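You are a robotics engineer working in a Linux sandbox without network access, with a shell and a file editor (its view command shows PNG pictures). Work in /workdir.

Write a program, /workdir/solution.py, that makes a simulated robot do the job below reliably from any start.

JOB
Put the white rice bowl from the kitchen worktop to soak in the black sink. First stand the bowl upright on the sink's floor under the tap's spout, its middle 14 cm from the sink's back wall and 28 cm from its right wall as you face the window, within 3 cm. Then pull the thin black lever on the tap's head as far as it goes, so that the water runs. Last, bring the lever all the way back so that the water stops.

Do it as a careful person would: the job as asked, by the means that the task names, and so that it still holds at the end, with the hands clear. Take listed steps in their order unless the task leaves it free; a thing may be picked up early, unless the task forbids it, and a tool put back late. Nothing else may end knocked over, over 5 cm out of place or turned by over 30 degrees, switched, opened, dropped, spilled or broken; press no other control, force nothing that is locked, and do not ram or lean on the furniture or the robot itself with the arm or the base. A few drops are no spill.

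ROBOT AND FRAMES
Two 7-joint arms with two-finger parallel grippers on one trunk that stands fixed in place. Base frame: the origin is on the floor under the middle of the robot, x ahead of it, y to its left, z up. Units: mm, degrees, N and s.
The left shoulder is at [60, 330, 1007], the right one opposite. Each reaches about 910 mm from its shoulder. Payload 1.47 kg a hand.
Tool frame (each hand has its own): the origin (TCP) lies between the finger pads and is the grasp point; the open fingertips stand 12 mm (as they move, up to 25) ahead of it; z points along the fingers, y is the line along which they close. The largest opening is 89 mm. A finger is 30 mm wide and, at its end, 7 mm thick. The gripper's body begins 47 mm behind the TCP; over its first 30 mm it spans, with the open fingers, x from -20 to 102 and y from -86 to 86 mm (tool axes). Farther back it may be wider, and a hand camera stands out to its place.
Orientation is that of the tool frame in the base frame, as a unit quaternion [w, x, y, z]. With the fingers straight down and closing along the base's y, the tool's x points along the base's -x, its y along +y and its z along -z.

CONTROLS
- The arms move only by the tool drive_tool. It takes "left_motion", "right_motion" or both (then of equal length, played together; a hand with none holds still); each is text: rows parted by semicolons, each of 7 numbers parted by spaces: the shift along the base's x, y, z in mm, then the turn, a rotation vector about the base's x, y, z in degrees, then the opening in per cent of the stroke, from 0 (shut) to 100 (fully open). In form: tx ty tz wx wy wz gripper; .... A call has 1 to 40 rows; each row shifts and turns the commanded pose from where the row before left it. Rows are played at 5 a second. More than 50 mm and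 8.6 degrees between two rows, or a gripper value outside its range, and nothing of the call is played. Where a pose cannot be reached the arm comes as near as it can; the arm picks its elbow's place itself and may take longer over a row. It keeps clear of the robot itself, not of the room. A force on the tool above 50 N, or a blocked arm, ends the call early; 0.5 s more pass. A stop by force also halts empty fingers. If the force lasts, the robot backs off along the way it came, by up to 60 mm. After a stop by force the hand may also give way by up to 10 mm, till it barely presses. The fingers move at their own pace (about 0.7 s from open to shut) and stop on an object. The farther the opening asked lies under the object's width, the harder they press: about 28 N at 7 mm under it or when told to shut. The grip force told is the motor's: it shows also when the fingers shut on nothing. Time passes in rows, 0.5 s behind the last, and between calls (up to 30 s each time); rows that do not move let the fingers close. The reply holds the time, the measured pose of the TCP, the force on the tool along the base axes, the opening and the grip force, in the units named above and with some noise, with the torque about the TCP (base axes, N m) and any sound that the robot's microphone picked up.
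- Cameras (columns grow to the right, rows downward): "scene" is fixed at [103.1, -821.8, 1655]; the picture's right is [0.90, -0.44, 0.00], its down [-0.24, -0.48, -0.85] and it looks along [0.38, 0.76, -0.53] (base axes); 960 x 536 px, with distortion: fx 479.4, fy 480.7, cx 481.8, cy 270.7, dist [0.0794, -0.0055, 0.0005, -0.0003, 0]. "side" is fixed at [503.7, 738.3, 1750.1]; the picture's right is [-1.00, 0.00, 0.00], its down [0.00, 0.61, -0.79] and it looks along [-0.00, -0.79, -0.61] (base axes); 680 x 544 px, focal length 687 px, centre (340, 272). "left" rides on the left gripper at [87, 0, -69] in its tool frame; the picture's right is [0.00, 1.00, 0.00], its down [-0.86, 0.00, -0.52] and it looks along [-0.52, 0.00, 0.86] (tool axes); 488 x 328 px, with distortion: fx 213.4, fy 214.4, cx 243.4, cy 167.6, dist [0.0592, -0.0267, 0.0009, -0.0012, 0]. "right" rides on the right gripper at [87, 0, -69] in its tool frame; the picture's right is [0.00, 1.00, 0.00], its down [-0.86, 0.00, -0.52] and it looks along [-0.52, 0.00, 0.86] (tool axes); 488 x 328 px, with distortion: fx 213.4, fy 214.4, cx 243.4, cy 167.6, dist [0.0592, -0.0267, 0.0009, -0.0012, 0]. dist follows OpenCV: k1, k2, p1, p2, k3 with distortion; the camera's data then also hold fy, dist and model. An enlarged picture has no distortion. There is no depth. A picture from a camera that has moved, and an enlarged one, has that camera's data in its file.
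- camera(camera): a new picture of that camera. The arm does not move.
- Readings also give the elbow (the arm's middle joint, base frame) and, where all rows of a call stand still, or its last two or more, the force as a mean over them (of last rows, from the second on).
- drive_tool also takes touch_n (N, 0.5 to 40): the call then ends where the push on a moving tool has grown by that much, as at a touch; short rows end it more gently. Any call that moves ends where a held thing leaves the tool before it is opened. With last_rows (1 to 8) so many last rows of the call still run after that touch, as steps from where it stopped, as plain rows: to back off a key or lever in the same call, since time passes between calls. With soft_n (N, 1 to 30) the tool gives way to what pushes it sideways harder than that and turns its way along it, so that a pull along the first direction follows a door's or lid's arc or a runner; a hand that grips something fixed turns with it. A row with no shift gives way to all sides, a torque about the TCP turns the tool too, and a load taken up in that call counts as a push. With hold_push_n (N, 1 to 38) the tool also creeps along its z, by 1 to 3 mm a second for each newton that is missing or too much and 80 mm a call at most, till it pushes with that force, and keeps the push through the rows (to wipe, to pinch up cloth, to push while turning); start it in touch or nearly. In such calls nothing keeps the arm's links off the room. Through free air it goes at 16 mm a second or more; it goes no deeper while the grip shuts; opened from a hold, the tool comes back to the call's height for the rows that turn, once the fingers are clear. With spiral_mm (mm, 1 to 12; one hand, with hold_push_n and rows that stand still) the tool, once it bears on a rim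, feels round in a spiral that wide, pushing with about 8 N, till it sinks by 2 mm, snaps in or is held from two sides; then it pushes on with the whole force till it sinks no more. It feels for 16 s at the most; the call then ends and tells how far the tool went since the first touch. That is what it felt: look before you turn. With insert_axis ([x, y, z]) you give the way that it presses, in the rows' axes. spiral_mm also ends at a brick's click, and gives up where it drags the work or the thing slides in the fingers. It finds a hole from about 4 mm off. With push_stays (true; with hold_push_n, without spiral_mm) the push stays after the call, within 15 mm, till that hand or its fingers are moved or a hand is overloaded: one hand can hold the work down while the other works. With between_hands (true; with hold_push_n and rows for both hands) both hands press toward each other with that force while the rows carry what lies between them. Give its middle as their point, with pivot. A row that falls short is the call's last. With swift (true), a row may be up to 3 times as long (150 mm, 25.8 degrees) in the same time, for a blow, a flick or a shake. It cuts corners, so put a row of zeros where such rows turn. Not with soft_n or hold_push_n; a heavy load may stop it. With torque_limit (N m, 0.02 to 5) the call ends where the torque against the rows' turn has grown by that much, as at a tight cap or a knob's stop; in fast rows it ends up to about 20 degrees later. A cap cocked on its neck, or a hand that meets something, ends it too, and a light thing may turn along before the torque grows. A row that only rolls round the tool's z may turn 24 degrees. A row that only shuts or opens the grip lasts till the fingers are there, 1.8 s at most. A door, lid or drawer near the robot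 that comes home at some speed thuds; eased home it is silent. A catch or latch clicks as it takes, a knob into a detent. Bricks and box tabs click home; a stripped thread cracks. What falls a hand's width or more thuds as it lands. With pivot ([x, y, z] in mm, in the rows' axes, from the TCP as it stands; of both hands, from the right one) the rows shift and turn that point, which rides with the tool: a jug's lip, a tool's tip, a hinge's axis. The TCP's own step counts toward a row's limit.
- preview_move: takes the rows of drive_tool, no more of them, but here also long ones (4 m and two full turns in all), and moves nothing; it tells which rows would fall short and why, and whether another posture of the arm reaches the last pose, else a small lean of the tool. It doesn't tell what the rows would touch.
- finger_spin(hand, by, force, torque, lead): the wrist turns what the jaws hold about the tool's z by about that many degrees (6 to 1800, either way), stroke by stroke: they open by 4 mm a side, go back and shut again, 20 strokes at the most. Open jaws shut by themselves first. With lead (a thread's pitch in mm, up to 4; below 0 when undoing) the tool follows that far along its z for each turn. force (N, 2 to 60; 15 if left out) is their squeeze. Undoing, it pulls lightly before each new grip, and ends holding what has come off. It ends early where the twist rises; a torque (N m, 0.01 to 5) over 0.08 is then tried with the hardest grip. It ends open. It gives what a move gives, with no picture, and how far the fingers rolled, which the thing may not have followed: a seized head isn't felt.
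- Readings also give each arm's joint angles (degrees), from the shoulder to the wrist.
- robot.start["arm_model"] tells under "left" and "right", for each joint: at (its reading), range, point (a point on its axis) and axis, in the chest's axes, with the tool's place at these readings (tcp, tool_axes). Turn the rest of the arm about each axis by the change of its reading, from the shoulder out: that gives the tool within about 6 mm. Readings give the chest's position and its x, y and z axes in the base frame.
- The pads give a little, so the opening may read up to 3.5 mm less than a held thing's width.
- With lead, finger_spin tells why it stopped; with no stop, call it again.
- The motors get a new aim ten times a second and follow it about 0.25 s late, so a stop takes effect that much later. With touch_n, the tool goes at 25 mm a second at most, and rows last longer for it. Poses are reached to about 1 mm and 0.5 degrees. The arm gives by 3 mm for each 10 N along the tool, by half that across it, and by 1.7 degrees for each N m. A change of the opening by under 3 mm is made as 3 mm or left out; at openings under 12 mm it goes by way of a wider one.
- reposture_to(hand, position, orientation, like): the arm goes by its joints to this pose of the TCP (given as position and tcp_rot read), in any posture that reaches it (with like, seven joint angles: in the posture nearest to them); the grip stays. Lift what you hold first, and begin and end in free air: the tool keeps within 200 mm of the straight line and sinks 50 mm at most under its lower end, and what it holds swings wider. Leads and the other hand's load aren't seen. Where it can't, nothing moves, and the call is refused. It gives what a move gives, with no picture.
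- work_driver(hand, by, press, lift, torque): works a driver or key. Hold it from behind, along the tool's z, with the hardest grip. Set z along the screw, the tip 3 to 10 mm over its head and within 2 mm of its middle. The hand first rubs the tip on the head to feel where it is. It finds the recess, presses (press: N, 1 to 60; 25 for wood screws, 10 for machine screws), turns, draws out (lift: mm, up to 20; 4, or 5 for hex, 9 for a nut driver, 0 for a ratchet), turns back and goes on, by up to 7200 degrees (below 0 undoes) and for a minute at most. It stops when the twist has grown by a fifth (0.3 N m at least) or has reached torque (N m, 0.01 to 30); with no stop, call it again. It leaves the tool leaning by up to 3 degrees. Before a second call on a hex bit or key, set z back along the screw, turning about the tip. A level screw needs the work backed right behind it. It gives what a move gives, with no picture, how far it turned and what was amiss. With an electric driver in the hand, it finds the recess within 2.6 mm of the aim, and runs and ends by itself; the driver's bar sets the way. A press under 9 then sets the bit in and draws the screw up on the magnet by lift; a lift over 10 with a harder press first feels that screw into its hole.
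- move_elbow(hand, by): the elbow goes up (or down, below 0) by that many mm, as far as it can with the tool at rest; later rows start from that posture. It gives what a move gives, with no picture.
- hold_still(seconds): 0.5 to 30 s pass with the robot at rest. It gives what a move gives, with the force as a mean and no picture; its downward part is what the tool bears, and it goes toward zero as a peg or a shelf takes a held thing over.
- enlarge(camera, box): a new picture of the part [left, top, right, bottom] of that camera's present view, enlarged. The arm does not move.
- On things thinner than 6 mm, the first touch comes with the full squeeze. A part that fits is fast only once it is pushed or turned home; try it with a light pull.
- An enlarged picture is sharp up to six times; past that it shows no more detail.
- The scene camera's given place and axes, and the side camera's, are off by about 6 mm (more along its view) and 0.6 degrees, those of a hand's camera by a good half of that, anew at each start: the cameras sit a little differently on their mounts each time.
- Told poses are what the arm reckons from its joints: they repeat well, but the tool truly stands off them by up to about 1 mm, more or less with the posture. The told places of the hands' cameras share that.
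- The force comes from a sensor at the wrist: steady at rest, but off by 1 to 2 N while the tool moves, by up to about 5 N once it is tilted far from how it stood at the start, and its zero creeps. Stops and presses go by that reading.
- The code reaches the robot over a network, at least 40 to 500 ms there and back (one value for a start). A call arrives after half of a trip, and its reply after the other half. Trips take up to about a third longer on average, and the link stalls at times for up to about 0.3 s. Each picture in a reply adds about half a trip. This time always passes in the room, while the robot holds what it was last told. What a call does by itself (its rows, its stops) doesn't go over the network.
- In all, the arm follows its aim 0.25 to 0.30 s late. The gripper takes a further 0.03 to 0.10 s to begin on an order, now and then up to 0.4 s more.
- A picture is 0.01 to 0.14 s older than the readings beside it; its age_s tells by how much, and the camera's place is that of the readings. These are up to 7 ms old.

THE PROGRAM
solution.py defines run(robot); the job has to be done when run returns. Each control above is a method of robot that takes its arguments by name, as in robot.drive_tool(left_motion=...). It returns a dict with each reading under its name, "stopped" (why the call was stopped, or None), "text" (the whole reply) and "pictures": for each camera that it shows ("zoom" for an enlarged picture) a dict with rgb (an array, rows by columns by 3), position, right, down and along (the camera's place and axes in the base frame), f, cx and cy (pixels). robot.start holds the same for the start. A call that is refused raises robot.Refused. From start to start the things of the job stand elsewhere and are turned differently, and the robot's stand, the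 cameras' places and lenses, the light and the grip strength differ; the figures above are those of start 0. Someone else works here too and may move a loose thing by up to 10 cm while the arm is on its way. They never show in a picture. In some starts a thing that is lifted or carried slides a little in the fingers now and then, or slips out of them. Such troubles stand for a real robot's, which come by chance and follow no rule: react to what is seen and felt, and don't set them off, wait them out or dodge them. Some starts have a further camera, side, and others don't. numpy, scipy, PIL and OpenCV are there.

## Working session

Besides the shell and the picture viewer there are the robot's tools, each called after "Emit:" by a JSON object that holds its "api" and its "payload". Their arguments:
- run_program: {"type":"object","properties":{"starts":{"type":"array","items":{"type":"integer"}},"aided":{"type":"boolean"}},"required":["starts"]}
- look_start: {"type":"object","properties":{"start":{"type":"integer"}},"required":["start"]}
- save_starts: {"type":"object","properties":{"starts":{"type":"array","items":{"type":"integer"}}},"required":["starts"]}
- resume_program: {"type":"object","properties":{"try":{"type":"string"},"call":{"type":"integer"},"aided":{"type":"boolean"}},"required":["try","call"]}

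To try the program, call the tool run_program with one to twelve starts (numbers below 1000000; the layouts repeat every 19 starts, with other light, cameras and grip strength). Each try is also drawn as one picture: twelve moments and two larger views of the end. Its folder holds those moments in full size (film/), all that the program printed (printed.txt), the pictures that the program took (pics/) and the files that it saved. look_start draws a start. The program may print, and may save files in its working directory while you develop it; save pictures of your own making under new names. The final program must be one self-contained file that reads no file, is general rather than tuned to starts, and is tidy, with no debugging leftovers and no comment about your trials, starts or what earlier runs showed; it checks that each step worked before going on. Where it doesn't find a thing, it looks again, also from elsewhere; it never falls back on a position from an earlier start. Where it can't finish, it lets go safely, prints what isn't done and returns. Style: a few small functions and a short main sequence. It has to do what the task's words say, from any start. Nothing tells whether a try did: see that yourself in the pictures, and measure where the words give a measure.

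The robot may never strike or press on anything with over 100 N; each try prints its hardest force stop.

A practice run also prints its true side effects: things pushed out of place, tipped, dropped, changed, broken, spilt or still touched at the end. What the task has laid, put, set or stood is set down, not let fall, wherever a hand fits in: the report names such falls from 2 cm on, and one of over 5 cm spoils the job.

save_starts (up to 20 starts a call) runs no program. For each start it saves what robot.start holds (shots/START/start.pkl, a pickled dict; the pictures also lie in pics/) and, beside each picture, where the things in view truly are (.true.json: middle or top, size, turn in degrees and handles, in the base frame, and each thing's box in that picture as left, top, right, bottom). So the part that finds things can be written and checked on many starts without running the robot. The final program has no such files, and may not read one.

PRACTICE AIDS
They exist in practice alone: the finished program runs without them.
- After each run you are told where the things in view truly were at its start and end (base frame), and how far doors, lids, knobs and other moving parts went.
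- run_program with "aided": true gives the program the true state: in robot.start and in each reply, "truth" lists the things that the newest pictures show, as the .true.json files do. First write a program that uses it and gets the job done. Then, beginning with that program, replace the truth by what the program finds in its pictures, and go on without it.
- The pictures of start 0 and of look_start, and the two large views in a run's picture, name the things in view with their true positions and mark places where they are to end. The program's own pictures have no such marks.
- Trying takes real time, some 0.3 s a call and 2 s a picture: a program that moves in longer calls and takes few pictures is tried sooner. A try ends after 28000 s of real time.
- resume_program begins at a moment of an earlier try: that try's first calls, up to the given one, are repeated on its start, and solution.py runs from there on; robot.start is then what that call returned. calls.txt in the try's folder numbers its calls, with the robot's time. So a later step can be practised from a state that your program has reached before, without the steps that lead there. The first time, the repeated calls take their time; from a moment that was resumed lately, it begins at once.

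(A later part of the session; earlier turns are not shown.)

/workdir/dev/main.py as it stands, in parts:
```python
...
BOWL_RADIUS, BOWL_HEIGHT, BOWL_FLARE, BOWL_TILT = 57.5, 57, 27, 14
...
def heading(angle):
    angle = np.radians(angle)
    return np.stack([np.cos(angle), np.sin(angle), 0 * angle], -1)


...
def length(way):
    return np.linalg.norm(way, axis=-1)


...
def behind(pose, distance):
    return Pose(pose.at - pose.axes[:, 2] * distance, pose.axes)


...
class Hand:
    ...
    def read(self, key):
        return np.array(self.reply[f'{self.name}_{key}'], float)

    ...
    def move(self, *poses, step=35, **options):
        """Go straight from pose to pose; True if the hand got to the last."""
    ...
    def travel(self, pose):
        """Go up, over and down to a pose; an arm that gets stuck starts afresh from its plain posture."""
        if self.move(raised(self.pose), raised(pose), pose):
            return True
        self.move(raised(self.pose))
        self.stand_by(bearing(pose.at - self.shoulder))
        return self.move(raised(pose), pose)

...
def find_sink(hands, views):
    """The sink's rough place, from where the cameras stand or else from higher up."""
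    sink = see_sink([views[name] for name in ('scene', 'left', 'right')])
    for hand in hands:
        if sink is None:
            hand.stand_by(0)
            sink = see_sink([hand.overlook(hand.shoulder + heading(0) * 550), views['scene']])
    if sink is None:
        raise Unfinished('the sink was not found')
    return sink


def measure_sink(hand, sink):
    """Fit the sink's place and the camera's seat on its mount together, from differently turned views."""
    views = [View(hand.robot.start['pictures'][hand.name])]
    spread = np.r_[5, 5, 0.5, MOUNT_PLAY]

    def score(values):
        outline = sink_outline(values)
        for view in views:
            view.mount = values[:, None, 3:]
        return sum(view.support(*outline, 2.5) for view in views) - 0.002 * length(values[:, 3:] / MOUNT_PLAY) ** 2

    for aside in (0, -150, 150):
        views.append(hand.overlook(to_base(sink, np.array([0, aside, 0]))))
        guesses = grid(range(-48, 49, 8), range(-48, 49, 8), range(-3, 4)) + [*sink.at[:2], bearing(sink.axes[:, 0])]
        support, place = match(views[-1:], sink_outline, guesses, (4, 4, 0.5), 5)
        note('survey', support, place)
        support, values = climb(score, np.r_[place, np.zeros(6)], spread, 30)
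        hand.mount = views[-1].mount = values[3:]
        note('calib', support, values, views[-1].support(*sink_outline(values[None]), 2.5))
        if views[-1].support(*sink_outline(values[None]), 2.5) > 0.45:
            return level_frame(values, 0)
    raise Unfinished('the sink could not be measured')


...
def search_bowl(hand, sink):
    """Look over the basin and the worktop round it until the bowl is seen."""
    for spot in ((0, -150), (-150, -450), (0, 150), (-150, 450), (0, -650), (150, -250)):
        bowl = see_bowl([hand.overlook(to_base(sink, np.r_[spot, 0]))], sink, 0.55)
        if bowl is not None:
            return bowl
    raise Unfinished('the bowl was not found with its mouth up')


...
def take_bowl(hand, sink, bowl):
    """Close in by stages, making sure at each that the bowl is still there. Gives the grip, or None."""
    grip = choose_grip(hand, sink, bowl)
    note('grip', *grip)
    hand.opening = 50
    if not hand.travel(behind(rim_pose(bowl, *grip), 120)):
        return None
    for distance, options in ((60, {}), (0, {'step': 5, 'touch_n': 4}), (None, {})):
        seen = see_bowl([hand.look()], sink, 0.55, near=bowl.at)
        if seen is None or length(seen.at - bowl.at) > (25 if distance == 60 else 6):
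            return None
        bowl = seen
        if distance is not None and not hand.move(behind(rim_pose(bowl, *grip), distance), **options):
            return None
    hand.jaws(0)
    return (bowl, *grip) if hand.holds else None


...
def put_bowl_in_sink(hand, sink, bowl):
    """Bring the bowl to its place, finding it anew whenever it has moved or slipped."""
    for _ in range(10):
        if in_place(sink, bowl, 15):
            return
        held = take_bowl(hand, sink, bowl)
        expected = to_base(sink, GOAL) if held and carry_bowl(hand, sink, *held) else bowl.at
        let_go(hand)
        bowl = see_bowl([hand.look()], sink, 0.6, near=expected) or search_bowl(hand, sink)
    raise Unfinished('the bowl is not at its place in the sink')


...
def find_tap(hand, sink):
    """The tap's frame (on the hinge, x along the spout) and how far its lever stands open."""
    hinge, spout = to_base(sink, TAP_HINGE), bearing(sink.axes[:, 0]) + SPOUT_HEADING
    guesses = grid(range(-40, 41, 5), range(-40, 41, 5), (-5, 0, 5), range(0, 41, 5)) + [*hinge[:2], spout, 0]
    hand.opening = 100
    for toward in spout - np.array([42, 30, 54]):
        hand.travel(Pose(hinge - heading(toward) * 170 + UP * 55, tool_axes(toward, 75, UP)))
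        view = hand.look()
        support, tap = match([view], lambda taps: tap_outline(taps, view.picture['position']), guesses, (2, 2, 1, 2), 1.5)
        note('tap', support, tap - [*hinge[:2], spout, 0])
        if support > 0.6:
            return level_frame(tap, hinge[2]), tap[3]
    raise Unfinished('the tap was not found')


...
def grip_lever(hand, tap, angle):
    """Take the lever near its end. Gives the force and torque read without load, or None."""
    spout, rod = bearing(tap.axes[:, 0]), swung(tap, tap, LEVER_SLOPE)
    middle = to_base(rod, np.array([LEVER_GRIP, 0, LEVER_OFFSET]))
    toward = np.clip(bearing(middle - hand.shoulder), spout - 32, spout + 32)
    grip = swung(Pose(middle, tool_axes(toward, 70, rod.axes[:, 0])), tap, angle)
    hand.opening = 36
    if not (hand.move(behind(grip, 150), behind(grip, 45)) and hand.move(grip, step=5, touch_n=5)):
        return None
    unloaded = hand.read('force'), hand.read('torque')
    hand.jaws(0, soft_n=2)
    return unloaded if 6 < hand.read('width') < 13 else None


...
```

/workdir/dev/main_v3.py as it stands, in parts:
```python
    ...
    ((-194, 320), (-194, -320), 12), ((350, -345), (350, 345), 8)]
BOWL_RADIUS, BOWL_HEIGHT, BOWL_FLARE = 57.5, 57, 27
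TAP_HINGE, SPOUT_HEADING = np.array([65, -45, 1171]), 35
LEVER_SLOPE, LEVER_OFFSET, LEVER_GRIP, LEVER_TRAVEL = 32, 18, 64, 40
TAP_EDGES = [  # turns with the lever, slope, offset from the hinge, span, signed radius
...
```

View /workdir/pics/a.png

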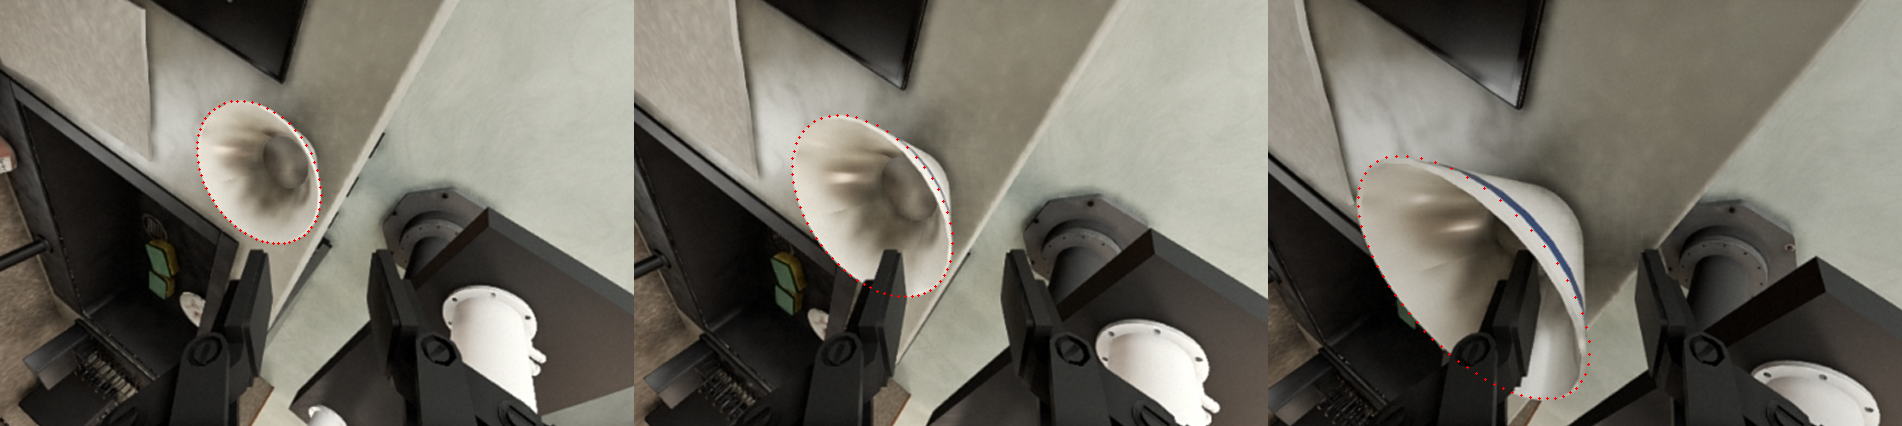

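```bash
cd /workdir/dev; python3 - <<'E'
s=open('main.py').read()
def rep(a,b):
    global s
    assert s.count(a)==1,(a,s.count(a))
    s=s.replace(a,b)
rep("sink, 0.55, near=bowl.at)","sink, 0.45, near=bowl.at)")
rep('''    if not (hand.move(behind(grip, 150), behind(grip, 45)) and hand.move(grip, step=5, touch_n=5)):
''','''    if not (hand.travel(behind(grip, 150)) and hand.move(behind(grip, 45)) and hand.move(grip, step=5, touch_n=5)):
''')
rep("'the sink was not found'","'the job was not begun, as the sink was not found'")
rep("'the sink could not be measured'","'the job was not begun, as the sink could not be measured'")
rep("'the bowl was not found with its mouth up'","'the bowl is not soaking at its place, as it was not found with its mouth up'")
rep("'the bowl is not at its place in the sink'","'the bowl is not at its place in the sink, and no water was run into it there'")
rep("'the tap was not found'","'the water is not known to have run and stopped, as the tap was not found'")
open('main.py','w').write(s)
E
cp main.py main_v4.py; grep -v "^ *note(" main.py > ../solution.py; cd ..; python3 -m pyflakes solution.py 2>&1 | head; python3 -c "import ast;ast.parse(open('solution.py').read())"; grep -n "note\|open(\|truth" solution.py; awk 'length>125{print FILENAME": "FNR": "length}' solution.py; wc -l solution.py; sed -n 1,30p solution.py; sed -n '/^def bowl_outline/,/^def tap_outline/p;/^def see_sink/,/^# -.*moving/p;/^# -.*the bowl/,/^# -.*the tap/p' solution.py
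```

```text
python3.13: No module named pyflakes
solution.py: 349: 132
502 solution.py
"""Stand the rice bowl under the tap in the sink, run the water and stop it again."""
from collections import namedtuple

import cv2
import numpy as np
from scipy.spatial.transform import Rotation

# Sizes in mm and degrees. The sink's frame has x toward the window and y to the left;
# its origin lies on the room's floor under the middle of the basin.
WORKTOP, BASIN_FLOOR = 930, 775
BASIN = np.array([200, 340])
BOWL_RADIUS, BOWL_HEIGHT, BOWL_FLARE, BOWL_TILT = 57.5, 57, 27, 14
GOAL = np.array([BASIN[0] - 140, 280 - BASIN[1], BASIN_FLOOR + BOWL_HEIGHT])  # the middle of the bowl's rim
SINK_EDGES = [  # from, to, points; the darker side lies to the left
    ((-222, 345), (-222, -345), 20), ((320, -345), (320, 345), 20),
    ((300, 364), (-205, 364), 15), ((-205, -365), (300, -365), 15),
    ((-194, 320), (-194, -320), 12), ((350, -345), (350, 345), 8)]
TAP_HINGE, SPOUT_HEADING = np.array([65, -45, 1171]), 35
LEVER_SLOPE, LEVER_OFFSET, LEVER_GRIP, LEVER_TRAVEL = 32, 18, 64, 40
TAP_EDGES = [  # turns with the lever, slope, offset from the hinge, span, signed radius
    (True, LEVER_SLOPE, LEVER_OFFSET, (15, 75), 4.5), (True, LEVER_SLOPE, LEVER_OFFSET, (15, 75), -4.5),
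    (False, -90, 162, (60, 150), 13), (False, -90, 162, (60, 150), -13), (False, -6.5, 0, (50, 130), 13)]

UP = np.array([0.0, 0.0, 1.0])
MOUNT_PLAY = np.array([3, 3, 3, 0.35, 0.35, 0.35])

Pose = namedtuple('Pose', 'at axes')


class Unfinished(Exception):
def bowl_outline(bowls):
    """The white rim's edge for rows of its middle and its tilt, a rotation vector."""
    ring, tilt = heading(np.arange(0, 360, 6)), turn(-np.clip(bowls[:, 3:], -BOWL_TILT, BOWL_TILT))
    return bowls[:, None, :3] + ring @ tilt * BOWL_RADIUS, np.cross(ring, UP) @ tilt


def tap_outline(taps, eye):
def see_sink(views):
    """The sink's frame, roughly, or None."""
    guesses = grid(range(350, 951, 25), range(-800, 801, 25), range(-68, 69, 4))
    support, place = match(views, sink_outline, guesses, (10, 10, 2), 6)
    return level_frame(place, 0) if support > 0.25 * len(views) else None


def see_bowl(views, sink, least, near=None):
    """The pose of the bowl's rim on the worktop or in the basin, or None; near is its place in a close view."""
    spots = grid(range(-300, 260, 8), range(-900, 901, 8))
    spots = to_base(sink, np.c_[spots, ground(spots) + BOWL_HEIGHT])
    guesses = np.c_[spots, 0 * spots]
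    if near is None:
        support, rim = match(views, bowl_outline, guesses, (3, 3, 0, 0, 0, 0), 3)
    else:
        support, rim = match(views, bowl_outline, guesses[length(spots - near) < 130], (3, 3, 4, 4, 4, 0), 2)
    return Pose(rim[:3], turn(np.clip(rim[3:], -BOWL_TILT, BOWL_TILT))) if support > least * len(views) else None


# ---------------------------------------------------------------- moving
# ---------------------------------------------------------------- the bowl

def search_bowl(hand, sink):
    """Look over the basin and the worktop round it until the bowl is seen."""
    for spot in ((0, -150), (-150, -450), (0, 150), (-150, 450), (0, -650), (150, -250)):
        bowl = see_bowl([hand.overlook(to_base(sink, np.r_[spot, 0]))], sink, 0.55)
        if bowl is not None:
            return bowl
    raise Unfinished('the bowl is not soaking at its place, as it was not found with its mouth up')


def rim_pose(bowl, toward, side):
    """Fingers astride the bowl's wall and in line with it."""
    axes = tool_axes(toward, BOWL_FLARE, heading(toward + 90 * side))
    return Pose(to_base(bowl, axes[:, 2] * 14 - heading(toward) * (BOWL_RADIUS - 1.5)), bowl.axes @ axes)


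def choose_grip(hand, sink, bowl):
    """The heading and camera side that keep the hand off walls and tap, and the wrist in easy reach."""
    body = np.r_[grid((-25, 110), (-80, 80), (-47, -100)), grid((-55, 55), (-55, 55), (-150, -210))]
    outward, onward = bearing(bowl.at - hand.shoulder), bearing(to_base(sink, GOAL) - hand.shoulder)

    def cost(grip):
        pose = rim_pose(bowl, *grip)
        points = to_frame(sink, to_base(pose, body))
        in_wall = np.minimum((abs(points[:, :2]) - BASIN + 15).max(1), WORKTOP + 15 - points[:, 2]).max()
        in_tap = 170 - length(to_frame(sink, behind(pose, 400).at) - TAP_HINGE)
        reach = length((behind(pose, 247).at - hand.shoulder)[:2])
        return 10 * max(in_wall, in_tap, 0) + 2 * max(reach - 540, 240 - reach, 0) + 50 * length(heading(grip[0]) - heading(onward))

    return min(((outward - side * angle, side) for angle in range(0, 181, 10) for side in (1, -1)), key=cost)


def take_bowl(hand, sink, bowl):
    """Close in by stages, making sure at each that the bowl is still there. Gives the grip, or None."""
    grip = choose_grip(hand, sink, bowl)
    hand.opening = 50
    if not hand.travel(behind(rim_pose(bowl, *grip), 120)):
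        return None
    for distance, options in ((60, {}), (0, {'step': 5, 'touch_n': 4}), (None, {})):
        seen = see_bowl([hand.look()], sink, 0.45, near=bowl.at)
        if seen is None or length(seen.at - bowl.at) > (25 if distance == 60 else 6):
            return None
        bowl = seen
        if distance is not None and not hand.move(behind(rim_pose(bowl, *grip), distance), **options):
            return None
    hand.jaws(0)
    return (bowl, *grip) if hand.holds else None


def carry_bowl(hand, sink, bowl, toward, side):
    """Carry the bowl low over the worktop and down into the basin, till it hangs just over its place."""
    goal = to_base(sink, GOAL)
    onward = bearing(goal - hand.shoulder)
    clear = to_base(sink, np.clip(to_frame(sink, bowl.at), GOAL - [30, 150, 0], GOAL + [30, 150, 200]))
    lifted, over, low = (rim_pose(Pose(at + UP * height, np.eye(3)), way, side)
                         for at, height, way in ((bowl.at, 30, toward), (clear, 30, onward), (goal, 25, onward)))
    return hand.move(lifted, step=10) and hand.holds and hand.move(over, low, step=25)


def let_go(hand):
    """Lower a held bowl till it stands, open the fingers and draw them back."""
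    if hand.holds:
        at, axes = hand.pose
        hand.move(Pose(np.r_[at[:2], BASIN_FLOOR + 35], axes), step=2, touch_n=3)
    hand.jaws(max(hand.opening, 40))
    hand.move(behind(hand.pose, 50), step=15)
    hand.move(behind(hand.pose, 70))


def in_place(sink, bowl, slack):
    return length(to_frame(sink, bowl.at) - GOAL) < slack and bowl.axes[2, 2] > 0.98


def put_bowl_in_sink(hand, sink, bowl):
    """Bring the bowl to its place, finding it anew whenever it has moved or slipped."""
    for _ in range(10):
        if in_place(sink, bowl, 15):
            return
        held = take_bowl(hand, sink, bowl)
        expected = to_base(sink, GOAL) if held and carry_bowl(hand, sink, *held) else bowl.at
        let_go(hand)
        bowl = see_bowl([hand.look()], sink, 0.6, near=expected) or search_bowl(hand, sink)
    raise Unfinished('the bowl is not at its place in the sink, and no water was run into it there')


# ---------------------------------------------------------------- the tap
```

```bash
cd /workdir/dev; python3 - <<'E'
s=open('main.py').read()
def rep(a,b):
    global s
    assert s.count(a)==1,(a,s.count(a))
    s=s.replace(a,b)
rep('''        return 10 * max(in_wall, in_tap, 0) + 2 * max(reach - 540, 240 - reach, 0) + 50 * length(heading(grip[0]) - heading(onward))
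''','''        turning = length(heading(grip[0]) - heading(onward))
        return 10 * max(in_wall, in_tap, 0) + 2 * max(reach - 540, 240 - reach, 0) + 50 * turning
''')
rep('''BOWL_RADIUS, BOWL_HEIGHT, BOWL_FLARE, BOWL_TILT = 57.5, 57, 27, 14
''','''BOWL_RADIUS, BOWL_HEIGHT, BOWL_FLARE = 57.5, 57, 27
BOWL_TILT = 14  # at most, with its foot partly on an edge
''')
open('main.py','w').write(s)
E
cp main.py main_v4.py; grep -v "^ *note(" main.py > ../solution.py; cd ..; python3 -c "import solution"; rm -rf __pycache__; md5sum solution.py
```

```text
d9c6d08bbf865424e0454790d5a3d990  solution.py
```

Emit:
{"api": "run_program", "payload": {"starts": [112,113,114,115,116,117,118,119,120,121,122,123]}}

```text
start 112: the program ran to its end; ended at 116 s after 55 calls; force stops 0; side effects: none; picture: runs/019_start112/film.png
truly, at the start (base frame, mm): rice bowl middle [420.0, -430.0, 959.0], turned -90.0 degrees; kitchen sink top [645.0, 15.0, 775.0], turned -90.0 degrees; kitchen tap lever middle [735.0, -13.0, 1211.0], turned to -0.0 degrees (shut 0.0, open 40.0)
truly, at the end (base frame, mm): rice bowl middle [701.0, -47.0, 804.0], turned -89.0 degrees; kitchen sink top [645.0, 15.0, 775.0], turned -90.0 degrees; kitchen tap lever middle [735.0, -13.0, 1211.0], turned to -0.0 degrees (shut 0.0, open 40.0)
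truly, parts that move: kitchen tap lever turns from 0 (shut) to 40 (open) degrees: -0 at the start, -0 to 40 on the way, -0 at the end; induction hob minus button slides from 0 (shut) to 3 (open) mm: -0 at the start, -0 to -0 on the way, -0 at the end; induction hob plus button slides from 0 (shut) to 3 (open) mm: -0 at the start, -0 to -0 on the way, -0 at the end; induction hob power button slides from 0 (shut) to 3 (open) mm: -0 at the start, -0 to -0 on the way, -0 at the end; dish soap pump slides from 0 (shut) to 13 (open) mm: -0 at the start, -0 to -0 on the way, -0 at the end; hand soap pump slides from 0 (shut) to 13 (open) mm: -0 at the start, -0 to -0 on the way, -0 at the end; kitchen window handle turns from 0 (shut) to 85 (open) degrees: 0 at the start, 0 to 0 on the way, 0 at the end

start 113: the program ran to its end; ended at 104 s after 46 calls; force stops 0; side effects: none; picture: runs/019_start113/film.png
truly, at the start (base frame, mm): rice bowl middle [420.0, -430.0, 959.0], turned -90.0 degrees; kitchen sink top [645.0, 15.0, 775.0], turned -90.0 degrees; kitchen tap lever middle [735.0, -13.0, 1211.0], turned to -0.0 degrees (shut 0.0, open 40.0); dish rack middle [655.0, 495.0, 1004.0], turned -90.0 degrees
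truly, at the end (base frame, mm): rice bowl middle [703.0, -48.0, 804.0], turned -91.0 degrees; kitchen sink top [645.0, 15.0, 775.0], turned -90.0 degrees; kitchen tap lever middle [735.0, -13.0, 1211.0], turned to -0.0 degrees (shut 0.0, open 40.0)
truly, parts that move: kitchen tap lever turns from 0 (shut) to 40 (open) degrees: -0 at the start, -0 to 40 on the way, -0 at the end; induction hob minus button slides from 0 (shut) to 3 (open) mm: -0 at the start, -0 to -0 on the way, -0 at the end; induction hob plus button slides from 0 (shut) to 3 (open) mm: -0 at the start, -0 to -0 on the way, -0 at the end; induction hob power button slides from 0 (shut) to 3 (open) mm: -0 at the start, -0 to -0 on the way, -0 at the end; dish soap pump slides from 0 (shut) to 13 (open) mm: -0 at the start, -0 to -0 on the way, -0 at the end; hand soap pump slides from 0 (shut) to 13 (open) mm: -0 at the start, -0 to -0 on the way, -0 at the end; kitchen window handle turns from 0 (shut) to 85 (open) degrees: 0 at the start, 0 to 0 on the way, 0 at the end

start 114: the program ran to its end; ended at 111 s after 47 calls; force stops 0; side effects: none; picture: runs/019_start114/film.png
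truly, at the start (base frame, mm): rice bowl middle [416.0, -414.0, 959.0], turned 89.0 degrees; kitchen sink top [595.0, 65.0, 775.0], turned -90.0 degrees; kitchen tap lever middle [685.0, 38.0, 1211.0], turned to -0.0 degrees (shut 0.0, open 40.0)
truly, at the end (base frame, mm): rice bowl middle [652.0, 4.0, 804.0], turned 94.0 degrees; kitchen sink top [595.0, 65.0, 775.0], turned -90.0 degrees; kitchen tap lever middle [685.0, 37.0, 1212.0], turned to 0.0 degrees (shut 0.0, open 40.0)
truly, parts that move: kitchen tap lever turns from 0 (shut) to 40 (open) degrees: -0 at the start, -0 to 40 on the way, 0 at the end; induction hob minus button slides from 0 (shut) to 3 (open) mm: -0 at the start, -0 to -0 on the way, -0 at the end; induction hob plus button slides from 0 (shut) to 3 (open) mm: -0 at the start, -0 to -0 on the way, -0 at the end; induction hob power button slides from 0 (shut) to 3 (open) mm: -0 at the start, -0 to -0 on the way, -0 at the end; plastic waste bin right lid turns from 0 (shut) to 84 (open) degrees: -0 at the start, -0 to -0 on the way, -0 at the end; can bin left lid turns from 0 (shut) to 84 (open) degrees: -0 at the start, -0 to -0 on the way, -0 at the end; dish soap pump slides from 0 (shut) to 13 (open) mm: -0 at the start, -0 to -0 on the way, -0 at the end; plastic waste bin left lid turns from 0 (shut) to 84 (open) degrees: -0 at the start, -0 to -0 on the way, -0 at the end

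start 115: the program ran to its end; ended at 121 s after 55 calls; force stops 0; side effects: none; picture: runs/019_start115/film.png
truly, at the start (base frame, mm): rice bowl middle [397.0, -494.0, 959.0], turned 90.0 degrees; kitchen sink top [645.0, 15.0, 775.0], turned -90.0 degrees; kitchen tap lever middle [735.0, -13.0, 1211.0], turned to -0.0 degrees (shut 0.0, open 40.0)
truly, at the end (base frame, mm): rice bowl middle [705.0, -43.0, 804.0], turned 93.0 degrees; kitchen sink top [645.0, 15.0, 775.0], turned -90.0 degrees; kitchen tap lever middle [735.0, -13.0, 1212.0], turned to 0.0 degrees (shut 0.0, open 40.0)
truly, parts that move: kitchen tap lever turns from 0 (shut) to 40 (open) degrees: -0 at the start, -0 to 40 on the way, 0 at the end; induction hob minus button slides from 0 (shut) to 3 (open) mm: -0 at the start, -0 to -0 on the way, -0 at the end; induction hob plus button slides from 0 (shut) to 3 (open) mm: -0 at the start, -0 to -0 on the way, -0 at the end; induction hob power button slides from 0 (shut) to 3 (open) mm: -0 at the start, -0 to -0 on the way, -0 at the end; dish soap pump slides from 0 (shut) to 13 (open) mm: -0 at the start, -0 to -0 on the way, -0 at the end; hand soap pump slides from 0 (shut) to 13 (open) mm: -0 at the start, -0 to -0 on the way, -0 at the end; kitchen window handle turns from 0 (shut) to 85 (open) degrees: 0 at the start, 0 to 0 on the way, 0 at the end

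start 116: the program ran to its end; ended at 114 s after 45 calls; force stops 0; side effects: none; picture: runs/019_start116/film.png
truly, at the start (base frame, mm): rice bowl middle [471.0, -215.0, 959.0], turned 90.0 degrees; kitchen sink top [645.0, 215.0, 775.0], turned -90.0 degrees; kitchen tap lever middle [735.0, 187.0, 1211.0], turned to -0.0 degrees (shut 0.0, open 40.0)
truly, at the end (base frame, mm): rice bowl middle [701.0, 156.0, 804.0], turned 108.0 degrees; kitchen sink top [645.0, 215.0, 775.0], turned -90.0 degrees; kitchen tap lever middle [735.0, 187.0, 1211.0], turned to -0.0 degrees (shut 0.0, open 40.0)
truly, parts that move: kitchen tap lever turns from 0 (shut) to 40 (open) degrees: -0 at the start, -0 to 40 on the way, -0 at the end; induction hob minus button slides from 0 (shut) to 3 (open) mm: -0 at the start, -0 to -0 on the way, -0 at the end; induction hob plus button slides from 0 (shut) to 3 (open) mm: -0 at the start, -0 to -0 on the way, -0 at the end; dish soap pump slides from 0 (shut) to 13 (open) mm: -0 at the start, -0 to -0 on the way, -0 at the end; hand soap pump slides from 0 (shut) to 13 (open) mm: -0 at the start, -0 to -0 on the way, -0 at the end; kitchen window handle turns from 0 (shut) to 85 (open) degrees: 0 at the start, 0 to 0 on the way, 0 at the end

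start 117: the program ran to its end; ended at 107 s after 47 calls; force stops 0; side effects: none; picture: runs/019_start117/film.png
truly, at the start (base frame, mm): rice bowl middle [421.0, -246.0, 959.0], turned -180.0 degrees; kitchen sink top [645.0, 215.0, 775.0], turned -90.0 degrees; kitchen tap lever middle [735.0, 188.0, 1211.0], turned to -0.0 degrees (shut 0.0, open 40.0); induction hob minus button middle [450.0, -455.0, 936.0], slid to -0.0 (shut 0.0, open 3.0); induction hob plus button middle [450.0, -575.0, 936.0], slid to -0.0 (shut 0.0, open 3.0); induction hob power button middle [450.0, -640.0, 936.0], slid to -0.0 (shut 0.0, open 3.0)
truly, at the end (base frame, mm): rice bowl middle [700.0, 157.0, 804.0], turned -154.0 degrees; kitchen sink top [645.0, 215.0, 775.0], turned -90.0 degrees; kitchen tap lever middle [735.0, 188.0, 1211.0], turned to -0.0 degrees (shut 0.0, open 40.0)
truly, parts that move: kitchen tap lever turns from 0 (shut) to 40 (open) degrees: -0 at the start, -0 to 40 on the way, -0 at the end; induction hob minus button slides from 0 (shut) to 3 (open) mm: -0 at the start, -0 to -0 on the way, -0 at the end; induction hob plus button slides from 0 (shut) to 3 (open) mm: -0 at the start, -0 to -0 on the way, -0 at the end; induction hob power button slides from 0 (shut) to 3 (open) mm: -0 at the start, -0 to -0 on the way, -0 at the end; dish soap pump slides from 0 (shut) to 13 (open) mm: -0 at the start, -0 to -0 on the way, -0 at the end; hand soap pump slides from 0 (shut) to 13 (open) mm: -0 at the start, -0 to -0 on the way, -0 at the end; kitchen window handle turns from 0 (shut) to 85 (open) degrees: 0 at the start, 0 to 0 on the way, 0 at the end

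start 118: the program ran to its end; ended at 119 s after 52 calls; force stops 0; side effects: none; picture: runs/019_start118/film.png
truly, at the start (base frame, mm): rice bowl middle [609.0, -198.0, 959.0], turned 0.0 degrees; kitchen sink top [795.0, 265.0, 775.0], turned -90.0 degrees; kitchen tap lever middle [885.0, 238.0, 1211.0], turned to -0.0 degrees (shut 0.0, open 40.0); induction hob minus button middle [600.0, -405.0, 936.0], slid to -0.0 (shut 0.0, open 3.0); induction hob plus button middle [600.0, -525.0, 936.0], slid to -0.0 (shut 0.0, open 3.0)
truly, at the end (base frame, mm): rice bowl middle [852.0, 207.0, 804.0], turned 25.0 degrees; kitchen sink top [795.0, 265.0, 775.0], turned -90.0 degrees; kitchen tap lever middle [885.0, 237.0, 1212.0], turned to 0.3 degrees (shut 0.0, open 40.0)
truly, parts that move: kitchen tap lever turns from 0 (shut) to 40 (open) degrees: -0 at the start, -0 to 40 on the way, 0.3 at the end; induction hob minus button slides from 0 (shut) to 3 (open) mm: -0 at the start, -0 to -0 on the way, -0 at the end; induction hob plus button slides from 0 (shut) to 3 (open) mm: -0 at the start, -0 to -0 on the way, -0 at the end; induction hob power button slides from 0 (shut) to 3 (open) mm: -0 at the start, -0 to -0 on the way, -0 at the end; plastic waste bin right lid turns from 0 (shut) to 84 (open) degrees: -0 at the start, -0 to -0 on the way, -0 at the end; plastic waste bin left lid turns from 0 (shut) to 84 (open) degrees: -0 at the start, -0 to -0 on the way, -0 at the end; can bin left lid turns from 0 (shut) to 84 (open) degrees: -0 at the start, -0 to -0 on the way, -0 at the end; dish soap pump slides from 0 (shut) to 13 (open) mm: -0 at the start, -0 to -0 on the way, -0 at the end

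start 119: the program ran to its end; ended at 267 s after 126 calls; force stops 0; side effects: none; picture: runs/019_start119/film.png
truly, at the start (base frame, mm): rice bowl middle [456.0, -255.0, 959.0], turned 180.0 degrees; kitchen sink top [645.0, 215.0, 775.0], turned -90.0 degrees; kitchen tap lever middle [735.0, 188.0, 1211.0], turned to -0.0 degrees (shut 0.0, open 40.0); induction hob minus button middle [450.0, -455.0, 936.0], slid to -0.0 (shut 0.0, open 3.0); induction hob plus button middle [450.0, -575.0, 936.0], slid to -0.0 (shut 0.0, open 3.0); induction hob power button middle [450.0, -640.0, 936.0], slid to -0.0 (shut 0.0, open 3.0)
truly, at the end (base frame, mm): rice bowl middle [376.0, -224.0, 959.0], turned -180.0 degrees; kitchen sink top [645.0, 215.0, 775.0], turned -90.0 degrees; kitchen tap lever middle [735.0, 188.0, 1211.0], turned to -0.0 degrees (shut 0.0, open 40.0); induction hob minus button middle [450.0, -455.0, 936.0], slid to -0.0 (shut 0.0, open 3.0); induction hob plus button middle [450.0, -575.0, 936.0], slid to -0.0 (shut 0.0, open 3.0)
truly, parts that move: kitchen tap lever turns from 0 (shut) to 40 (open) degrees: -0 at the start, -0 to -0 on the way, -0 at the end; induction hob minus button slides from 0 (shut) to 3 (open) mm: -0 at the start, -0 to -0 on the way, -0 at the end; induction hob plus button slides from 0 (shut) to 3 (open) mm: -0 at the start, -0 to -0 on the way, -0 at the end; induction hob power button slides from 0 (shut) to 3 (open) mm: -0 at the start, -0 to -0 on the way, -0 at the end
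Not done: the bowl is not at its place in the sink, and no water was run into it there

start 120: the program ran to its end; ended at 107 s after 47 calls; force stops 0; side effects: none; picture: runs/019_start120/film.png
truly, at the start (base frame, mm): rice bowl middle [398.0, -255.0, 959.0], turned 91.0 degrees; kitchen sink top [645.0, 215.0, 775.0], turned -90.0 degrees; kitchen tap lever middle [735.0, 188.0, 1211.0], turned to -0.0 degrees (shut 0.0, open 40.0); induction hob minus button middle [450.0, -455.0, 936.0], slid to -0.0 (shut 0.0, open 3.0); induction hob plus button middle [450.0, -575.0, 936.0], slid to -0.0 (shut 0.0, open 3.0); induction hob power button middle [450.0, -640.0, 936.0], slid to -0.0 (shut 0.0, open 3.0)
truly, at the end (base frame, mm): rice bowl middle [702.0, 157.0, 804.0], turned 106.0 degrees; kitchen sink top [645.0, 215.0, 775.0], turned -90.0 degrees; kitchen tap lever middle [735.0, 188.0, 1211.0], turned to -0.0 degrees (shut 0.0, open 40.0)
truly, parts that move: kitchen tap lever turns from 0 (shut) to 40 (open) degrees: -0 at the start, -0 to 40 on the way, -0 at the end; induction hob minus button slides from 0 (shut) to 3 (open) mm: -0 at the start, -0 to -0 on the way, -0 at the end; induction hob plus button slides from 0 (shut) to 3 (open) mm: -0 at the start, -0 to -0 on the way, -0 at the end; induction hob power button slides from 0 (shut) to 3 (open) mm: -0 at the start, -0 to -0 on the way, -0 at the end; plastic waste bin right lid turns from 0 (shut) to 84 (open) degrees: -0 at the start, -0 to -0 on the way, -0 at the end; plastic waste bin left lid turns from 0 (shut) to 84 (open) degrees: -0 at the start, -0 to -0 on the way, -0 at the end; can bin left lid turns from 0 (shut) to 84 (open) degrees: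 -0 at the start, -0 to -0 on the way, -0 at the end; dish soap pump slides from 0 (shut) to 13 (open) mm: -0 at the start, -0 to -0 on the way, -0 at the end

start 121: the program ran to its end; ended at 113 s after 54 calls; force stops 0; side effects: none; picture: runs/019_start121/film.png
truly, at the start (base frame, mm): rice bowl middle [438.0, -508.0, 959.0], turned 90.0 degrees; kitchen sink top [645.0, 15.0, 775.0], turned -90.0 degrees; kitchen tap lever middle [735.0, -13.0, 1211.0], turned to -0.0 degrees (shut 0.0, open 40.0)
truly, at the end (base frame, mm): rice bowl middle [704.0, -45.0, 804.0], turned 94.0 degrees; kitchen sink top [645.0, 15.0, 775.0], turned -90.0 degrees; kitchen tap lever middle [735.0, -13.0, 1212.0], turned to 0.0 degrees (shut 0.0, open 40.0)
truly, parts that move: kitchen tap lever turns from 0 (shut) to 40 (open) degrees: -0 at the start, -0 to 40 on the way, 0 at the end; induction hob minus button slides from 0 (shut) to 3 (open) mm: -0 at the start, -0 to -0 on the way, -0 at the end; induction hob plus button slides from 0 (shut) to 3 (open) mm: -0 at the start, -0 to -0 on the way, -0 at the end; induction hob power button slides from 0 (shut) to 3 (open) mm: -0 at the start, -0 to -0 on the way, -0 at the end; dish soap pump slides from 0 (shut) to 13 (open) mm: -0 at the start, -0 to -0 on the way, -0 at the end; hand soap pump slides from 0 (shut) to 13 (open) mm: -0 at the start, -0 to -0 on the way, -0 at the end; kitchen window handle turns from 0 (shut) to 85 (open) degrees: 0 at the start, 0 to 0 on the way, 0 at the end

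start 122: the program ran to its end; ended at 125 s after 48 calls; force stops 0; side effects: none; picture: runs/019_start122/film.png
truly, at the start (base frame, mm): rice bowl middle [480.0, -450.0, 959.0], turned -1.0 degrees; kitchen sink top [645.0, 65.0, 775.0], turned -90.0 degrees; kitchen tap lever middle [735.0, 38.0, 1211.0], turned to -0.0 degrees (shut 0.0, open 40.0)
truly, at the end (base frame, mm): rice bowl middle [706.0, 8.0, 804.0], turned 5.0 degrees; kitchen sink top [645.0, 65.0, 775.0], turned -90.0 degrees; kitchen tap lever middle [735.0, 38.0, 1211.0], turned to -0.0 degrees (shut 0.0, open 40.0)
truly, parts that move: kitchen tap lever turns from 0 (shut) to 40 (open) degrees: -0 at the start, -0 to 40 on the way, -0 at the end; induction hob minus button slides from 0 (shut) to 3 (open) mm: -0 at the start, -0 to -0 on the way, -0 at the end; induction hob plus button slides from 0 (shut) to 3 (open) mm: -0 at the start, -0 to -0 on the way, -0 at the end; induction hob power button slides from 0 (shut) to 3 (open) mm: -0 at the start, -0 to -0 on the way, -0 at the end; dish soap pump slides from 0 (shut) to 13 (open) mm: -0 at the start, -0 to -0 on the way, -0 at the end; hand soap pump slides from 0 (shut) to 13 (open) mm: -0 at the start, -0 to -0 on the way, -0 at the end; kitchen window handle turns from 0 (shut) to 85 (open) degrees: 0 at the start, 0 to 0 on the way, 0 at the end

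start 123: the program ran to its end; ended at 122 s after 52 calls; force stops 0; side effects: none; picture: runs/019_start123/film.png
truly, at the start (base frame, mm): rice bowl middle [763.0, -4.0, 959.0], turned 44.0 degrees; kitchen sink top [658.0, 467.0, 775.0], turned -45.0 degrees; kitchen tap lever middle [741.0, 511.0, 1211.0], turned to -0.0 degrees (shut 0.0, open 40.0)
truly, at the end (base frame, mm): rice bowl middle [737.0, 464.0, 804.0], turned 70.0 degrees; kitchen sink top [658.0, 467.0, 775.0], turned -45.0 degrees; kitchen tap lever middle [741.0, 511.0, 1211.0], turned to -0.0 degrees (shut 0.0, open 40.0)
truly, parts that move: kitchen tap lever turns from 0 (shut) to 40 (open) degrees: -0 at the start, -0 to 40 on the way, -0 at the end; induction hob minus button slides from 0 (shut) to 3 (open) mm: -0 at the start, -0 to -0 on the way, -0 at the end; induction hob plus button slides from 0 (shut) to 3 (open) mm: -0 at the start, -0 to -0 on the way, -0 at the end; plastic waste bin right lid turns from 0 (shut) to 84 (open) degrees: -0 at the start, -0 to -0 on the way, -0 at the end; plastic waste bin left lid turns from 0 (shut) to 84 (open) degrees: -0 at the start, -0 to -0 on the way, -0 at the end; can bin left lid turns from 0 (shut) to 84 (open) degrees: -0 at the start, -0 to -0 on the way, -0 at the end; dish soap pump slides from 0 (shut) to 13 (open) mm: -0 at the start, -0 to -0 on the way, -0 at the end; burnable waste bin right lid turns from 0 (shut) to 84 (open) degrees: -0 at the start, -0 to -0 on the way, -0 at the end
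```

```bash
cd /workdir/runs/019_start119; ls . pics | head -60; head -c 3500 calls.txt
```

```text
.:
calls.txt
film
film.png
pics
printed.txt
solution.py

pics:
000_left.json
000_left.png
000_right.json
000_right.png
000_scene.json
000_scene.png
000_side.json
000_side.png
006_left.json
006_left.png
009_left.json
009_left.png
011_left.json
011_left.png
014_left.json
014_left.png
023_left.json
023_left.png
026_left.json
026_left.png
028_left.json
028_left.png
031_left.json
031_left.png
040_left.json
040_left.png
043_left.json
043_left.png
045_left.json
045_left.png
048_left.json
048_left.png
057_left.json
057_left.png
060_left.json
060_left.png
062_left.json
062_left.png
065_left.json
065_left.png
073_left.json
073_left.png
076_left.json
076_left.png
078_left.json
078_left.png
083_left.json
083_left.png
085_left.json
085_left.png
088_left.json
1 15.8 s reposture_to
2 19.8 s reposture_to
3 23.7 s drive_tool
4 24.2 s camera
5 31.3 s drive_tool
6 31.7 s camera
7 34.4 s drive_tool
8 34.8 s camera
9 39.6 s drive_tool
10 40.1 s camera
11 43.7 s drive_tool
12 45.4 s drive_tool
13 48.0 s drive_tool
14 50.4 s drive_tool
15 52.2 s drive_tool
16 53.8 s drive_tool
17 54.2 s camera
18 57.6 s drive_tool
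19 58.0 s camera
20 60.6 s drive_tool
21 61.1 s camera
22 65.8 s drive_tool
23 66.3 s camera
24 69.9 s drive_tool
25 71.5 s drive_tool
26 74.3 s drive_tool
27 76.5 s drive_tool
28 78.3 s drive_tool
29 79.7 s drive_tool
30 80.2 s camera
31 83.3 s drive_tool
32 83.7 s camera
33 86.3 s drive_tool
34 86.7 s camera
35 91.5 s drive_tool
36 92.0 s camera
37 95.5 s drive_tool
38 97.3 s drive_tool
39 100.1 s drive_tool
40 102.5 s drive_tool
41 104.3 s drive_tool
42 105.9 s drive_tool
43 106.3 s camera
44 109.4 s drive_tool
45 109.9 s camera
46 112.4 s drive_tool
47 112.8 s camera
48 117.6 s drive_tool
49 118.0 s camera
50 121.5 s drive_tool
51 123.3 s drive_tool
52 125.8 s drive_tool
53 128.1 s drive_tool
54 129.8 s drive_tool
55 131.3 s drive_tool
56 131.8 s camera
57 134.6 s drive_tool
58 135.0 s camera
59 137.7 s drive_tool
60 138.1 s camera
61 141.3 s drive_tool
62 143.1 s drive_tool
63 144.9 s drive_tool
64 145.4 s camera
65 148.8 s drive_tool
66 149.3 s camera
67 151.8 s drive_tool
68 152.2 s camera
69 157.0 s drive_tool
70 157.4 s camera
71 160.9 s drive_tool
72 162.8 s drive_tool
73 165.4 s drive_tool
74 167.6 s drive_tool
75 169.3 s drive_tool
76 170.8 s drive_tool
77 171.2 s camera
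78 174.6 s drive_tool
79 175.1 s camera
80 177.8 s drive_tool
81 178.2 s camera
82 183.0 s drive_tool
83 183.4 s camera
84 186.9 s drive_tool
85 188.5 s drive_tool
86 191.7 s drive_tool
87 193.8 s drive_tool
88 195.7 s drive_tool
89 197.3 s drive_tool
90 197.7 s camera
91 200.6 s drive_tool
92 201.1 s camera
93 203.6 s drive_tool
94 204.0 s camera
95 208.6 s drive_tool
96 209.0 s camera
97 212.6 s drive_tool
98 214.2 s drive_tool
99 216.8 s drive_tool
100 219.2 s drive_tool
101 221.0 s drive_tool
102 222.6 s drive_tool
103 223.0 s camera
104 226.2 s drive_tool
105 226.6 s camera
106 229.2 s drive_tool
107 229.6 s camera
108 234.3 s drive_tool
109 234.8 s camera
110 237.9 s drive_tool
111 239.7 s drive_tool
112 241.1 s drive_tool
113 241.6 s camera
114 244.4 s drive_tool
115 244.8 s camera
116 247.2 s drive_tool
117 247.7 s camera
118 252.4 s drive_tool
119 252.9 s camera
120 256.4 s drive_tool
121 258.1 s drive_tool
122 260.6 s drive_tool
123 262.8 s drive_tool
124 264.8 s drive_tool
125 266.3 s drive_tool
126 266.8 s camera
```

View /workdir/runs/019_start119/film.png

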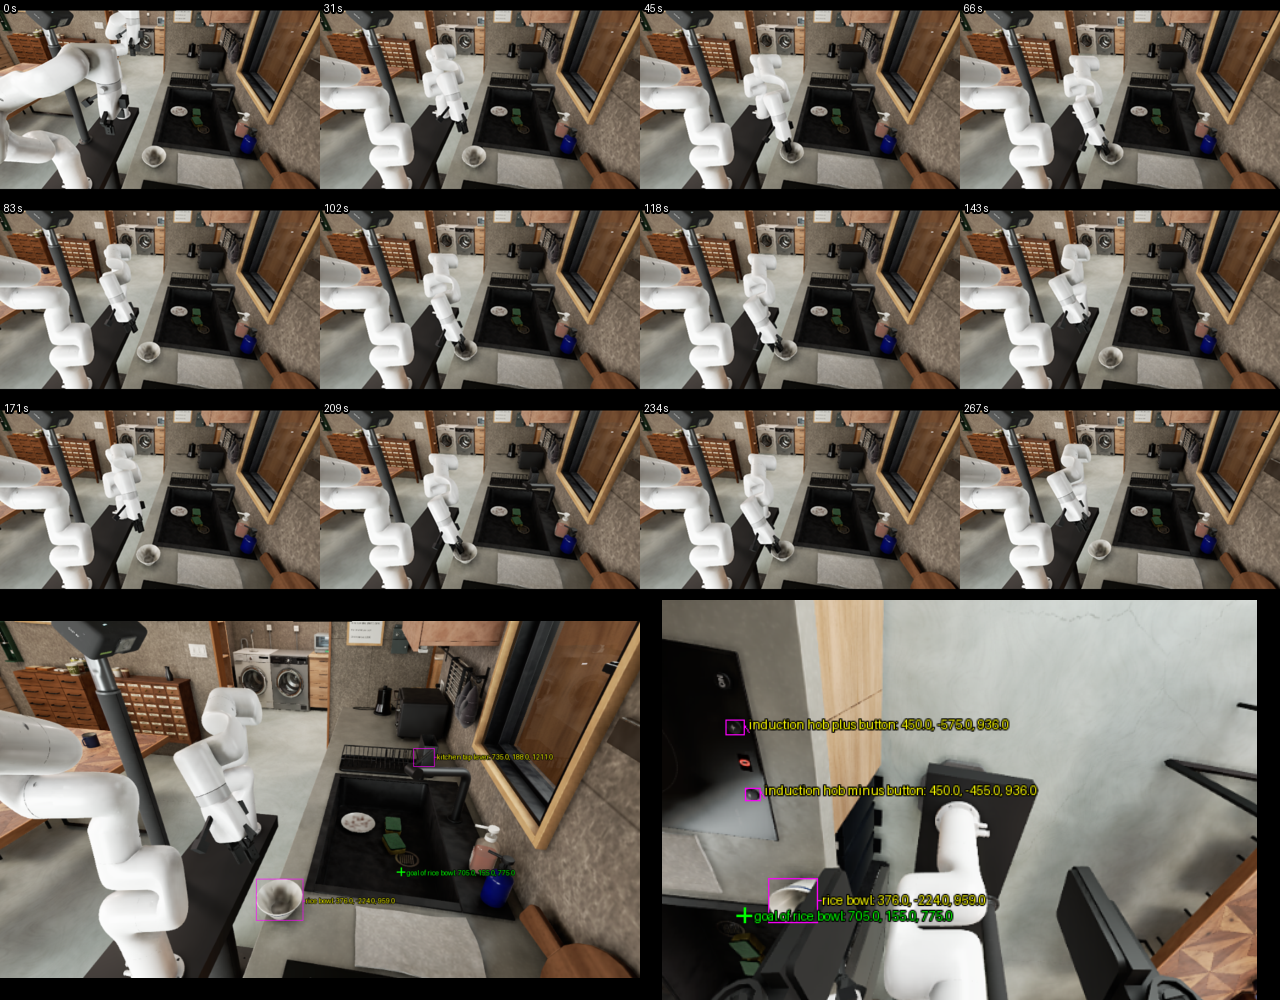

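```bash
cd /workdir/dev; cat main.py harness.py > ../solution.py
```

```text
(no output)
```

Emit:
{"api": "resume_program", "payload": {"try": "019_start119", "call": 0, "aided": true}}

```text
refused: call: 1 to 126 in that try
```

Emit:
{"api": "run_program", "payload": {"starts": [119], "aided": true}}

```text
start 119: the program ran to its end; ended at 270 s after 125 calls; force stops 0; side effects: none; picture: runs/020_start119/film.png
truly, at the start (base frame, mm): rice bowl middle [456.0, -255.0, 959.0], turned 180.0 degrees; kitchen sink top [645.0, 215.0, 775.0], turned -90.0 degrees; kitchen tap lever middle [735.0, 188.0, 1211.0], turned to -0.0 degrees (shut 0.0, open 40.0); induction hob minus button middle [450.0, -455.0, 936.0], slid to -0.0 (shut 0.0, open 3.0); induction hob plus button middle [450.0, -575.0, 936.0], slid to -0.0 (shut 0.0, open 3.0); induction hob power button middle [450.0, -640.0, 936.0], slid to -0.0 (shut 0.0, open 3.0)
truly, at the end (base frame, mm): rice bowl middle [343.0, -194.0, 959.0], turned -177.0 degrees; kitchen sink top [645.0, 215.0, 775.0], turned -90.0 degrees; kitchen tap lever middle [735.0, 188.0, 1211.0], turned to -0.0 degrees (shut 0.0, open 40.0); induction hob minus button middle [450.0, -455.0, 936.0], slid to -0.0 (shut 0.0, open 3.0)
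truly, parts that move: kitchen tap lever turns from 0 (shut) to 40 (open) degrees: -0 at the start, -0 to -0 on the way, -0 at the end; induction hob minus button slides from 0 (shut) to 3 (open) mm: -0 at the start, -0 to -0 on the way, -0 at the end; induction hob plus button slides from 0 (shut) to 3 (open) mm: -0 at the start, -0 to -0 on the way, -0 at the end; induction hob power button slides from 0 (shut) to 3 (open) mm: -0 at the start, -0 to -0 on the way, -0 at the end
Not done: the bowl is not at its place in the sink, and no water was run into it there
```

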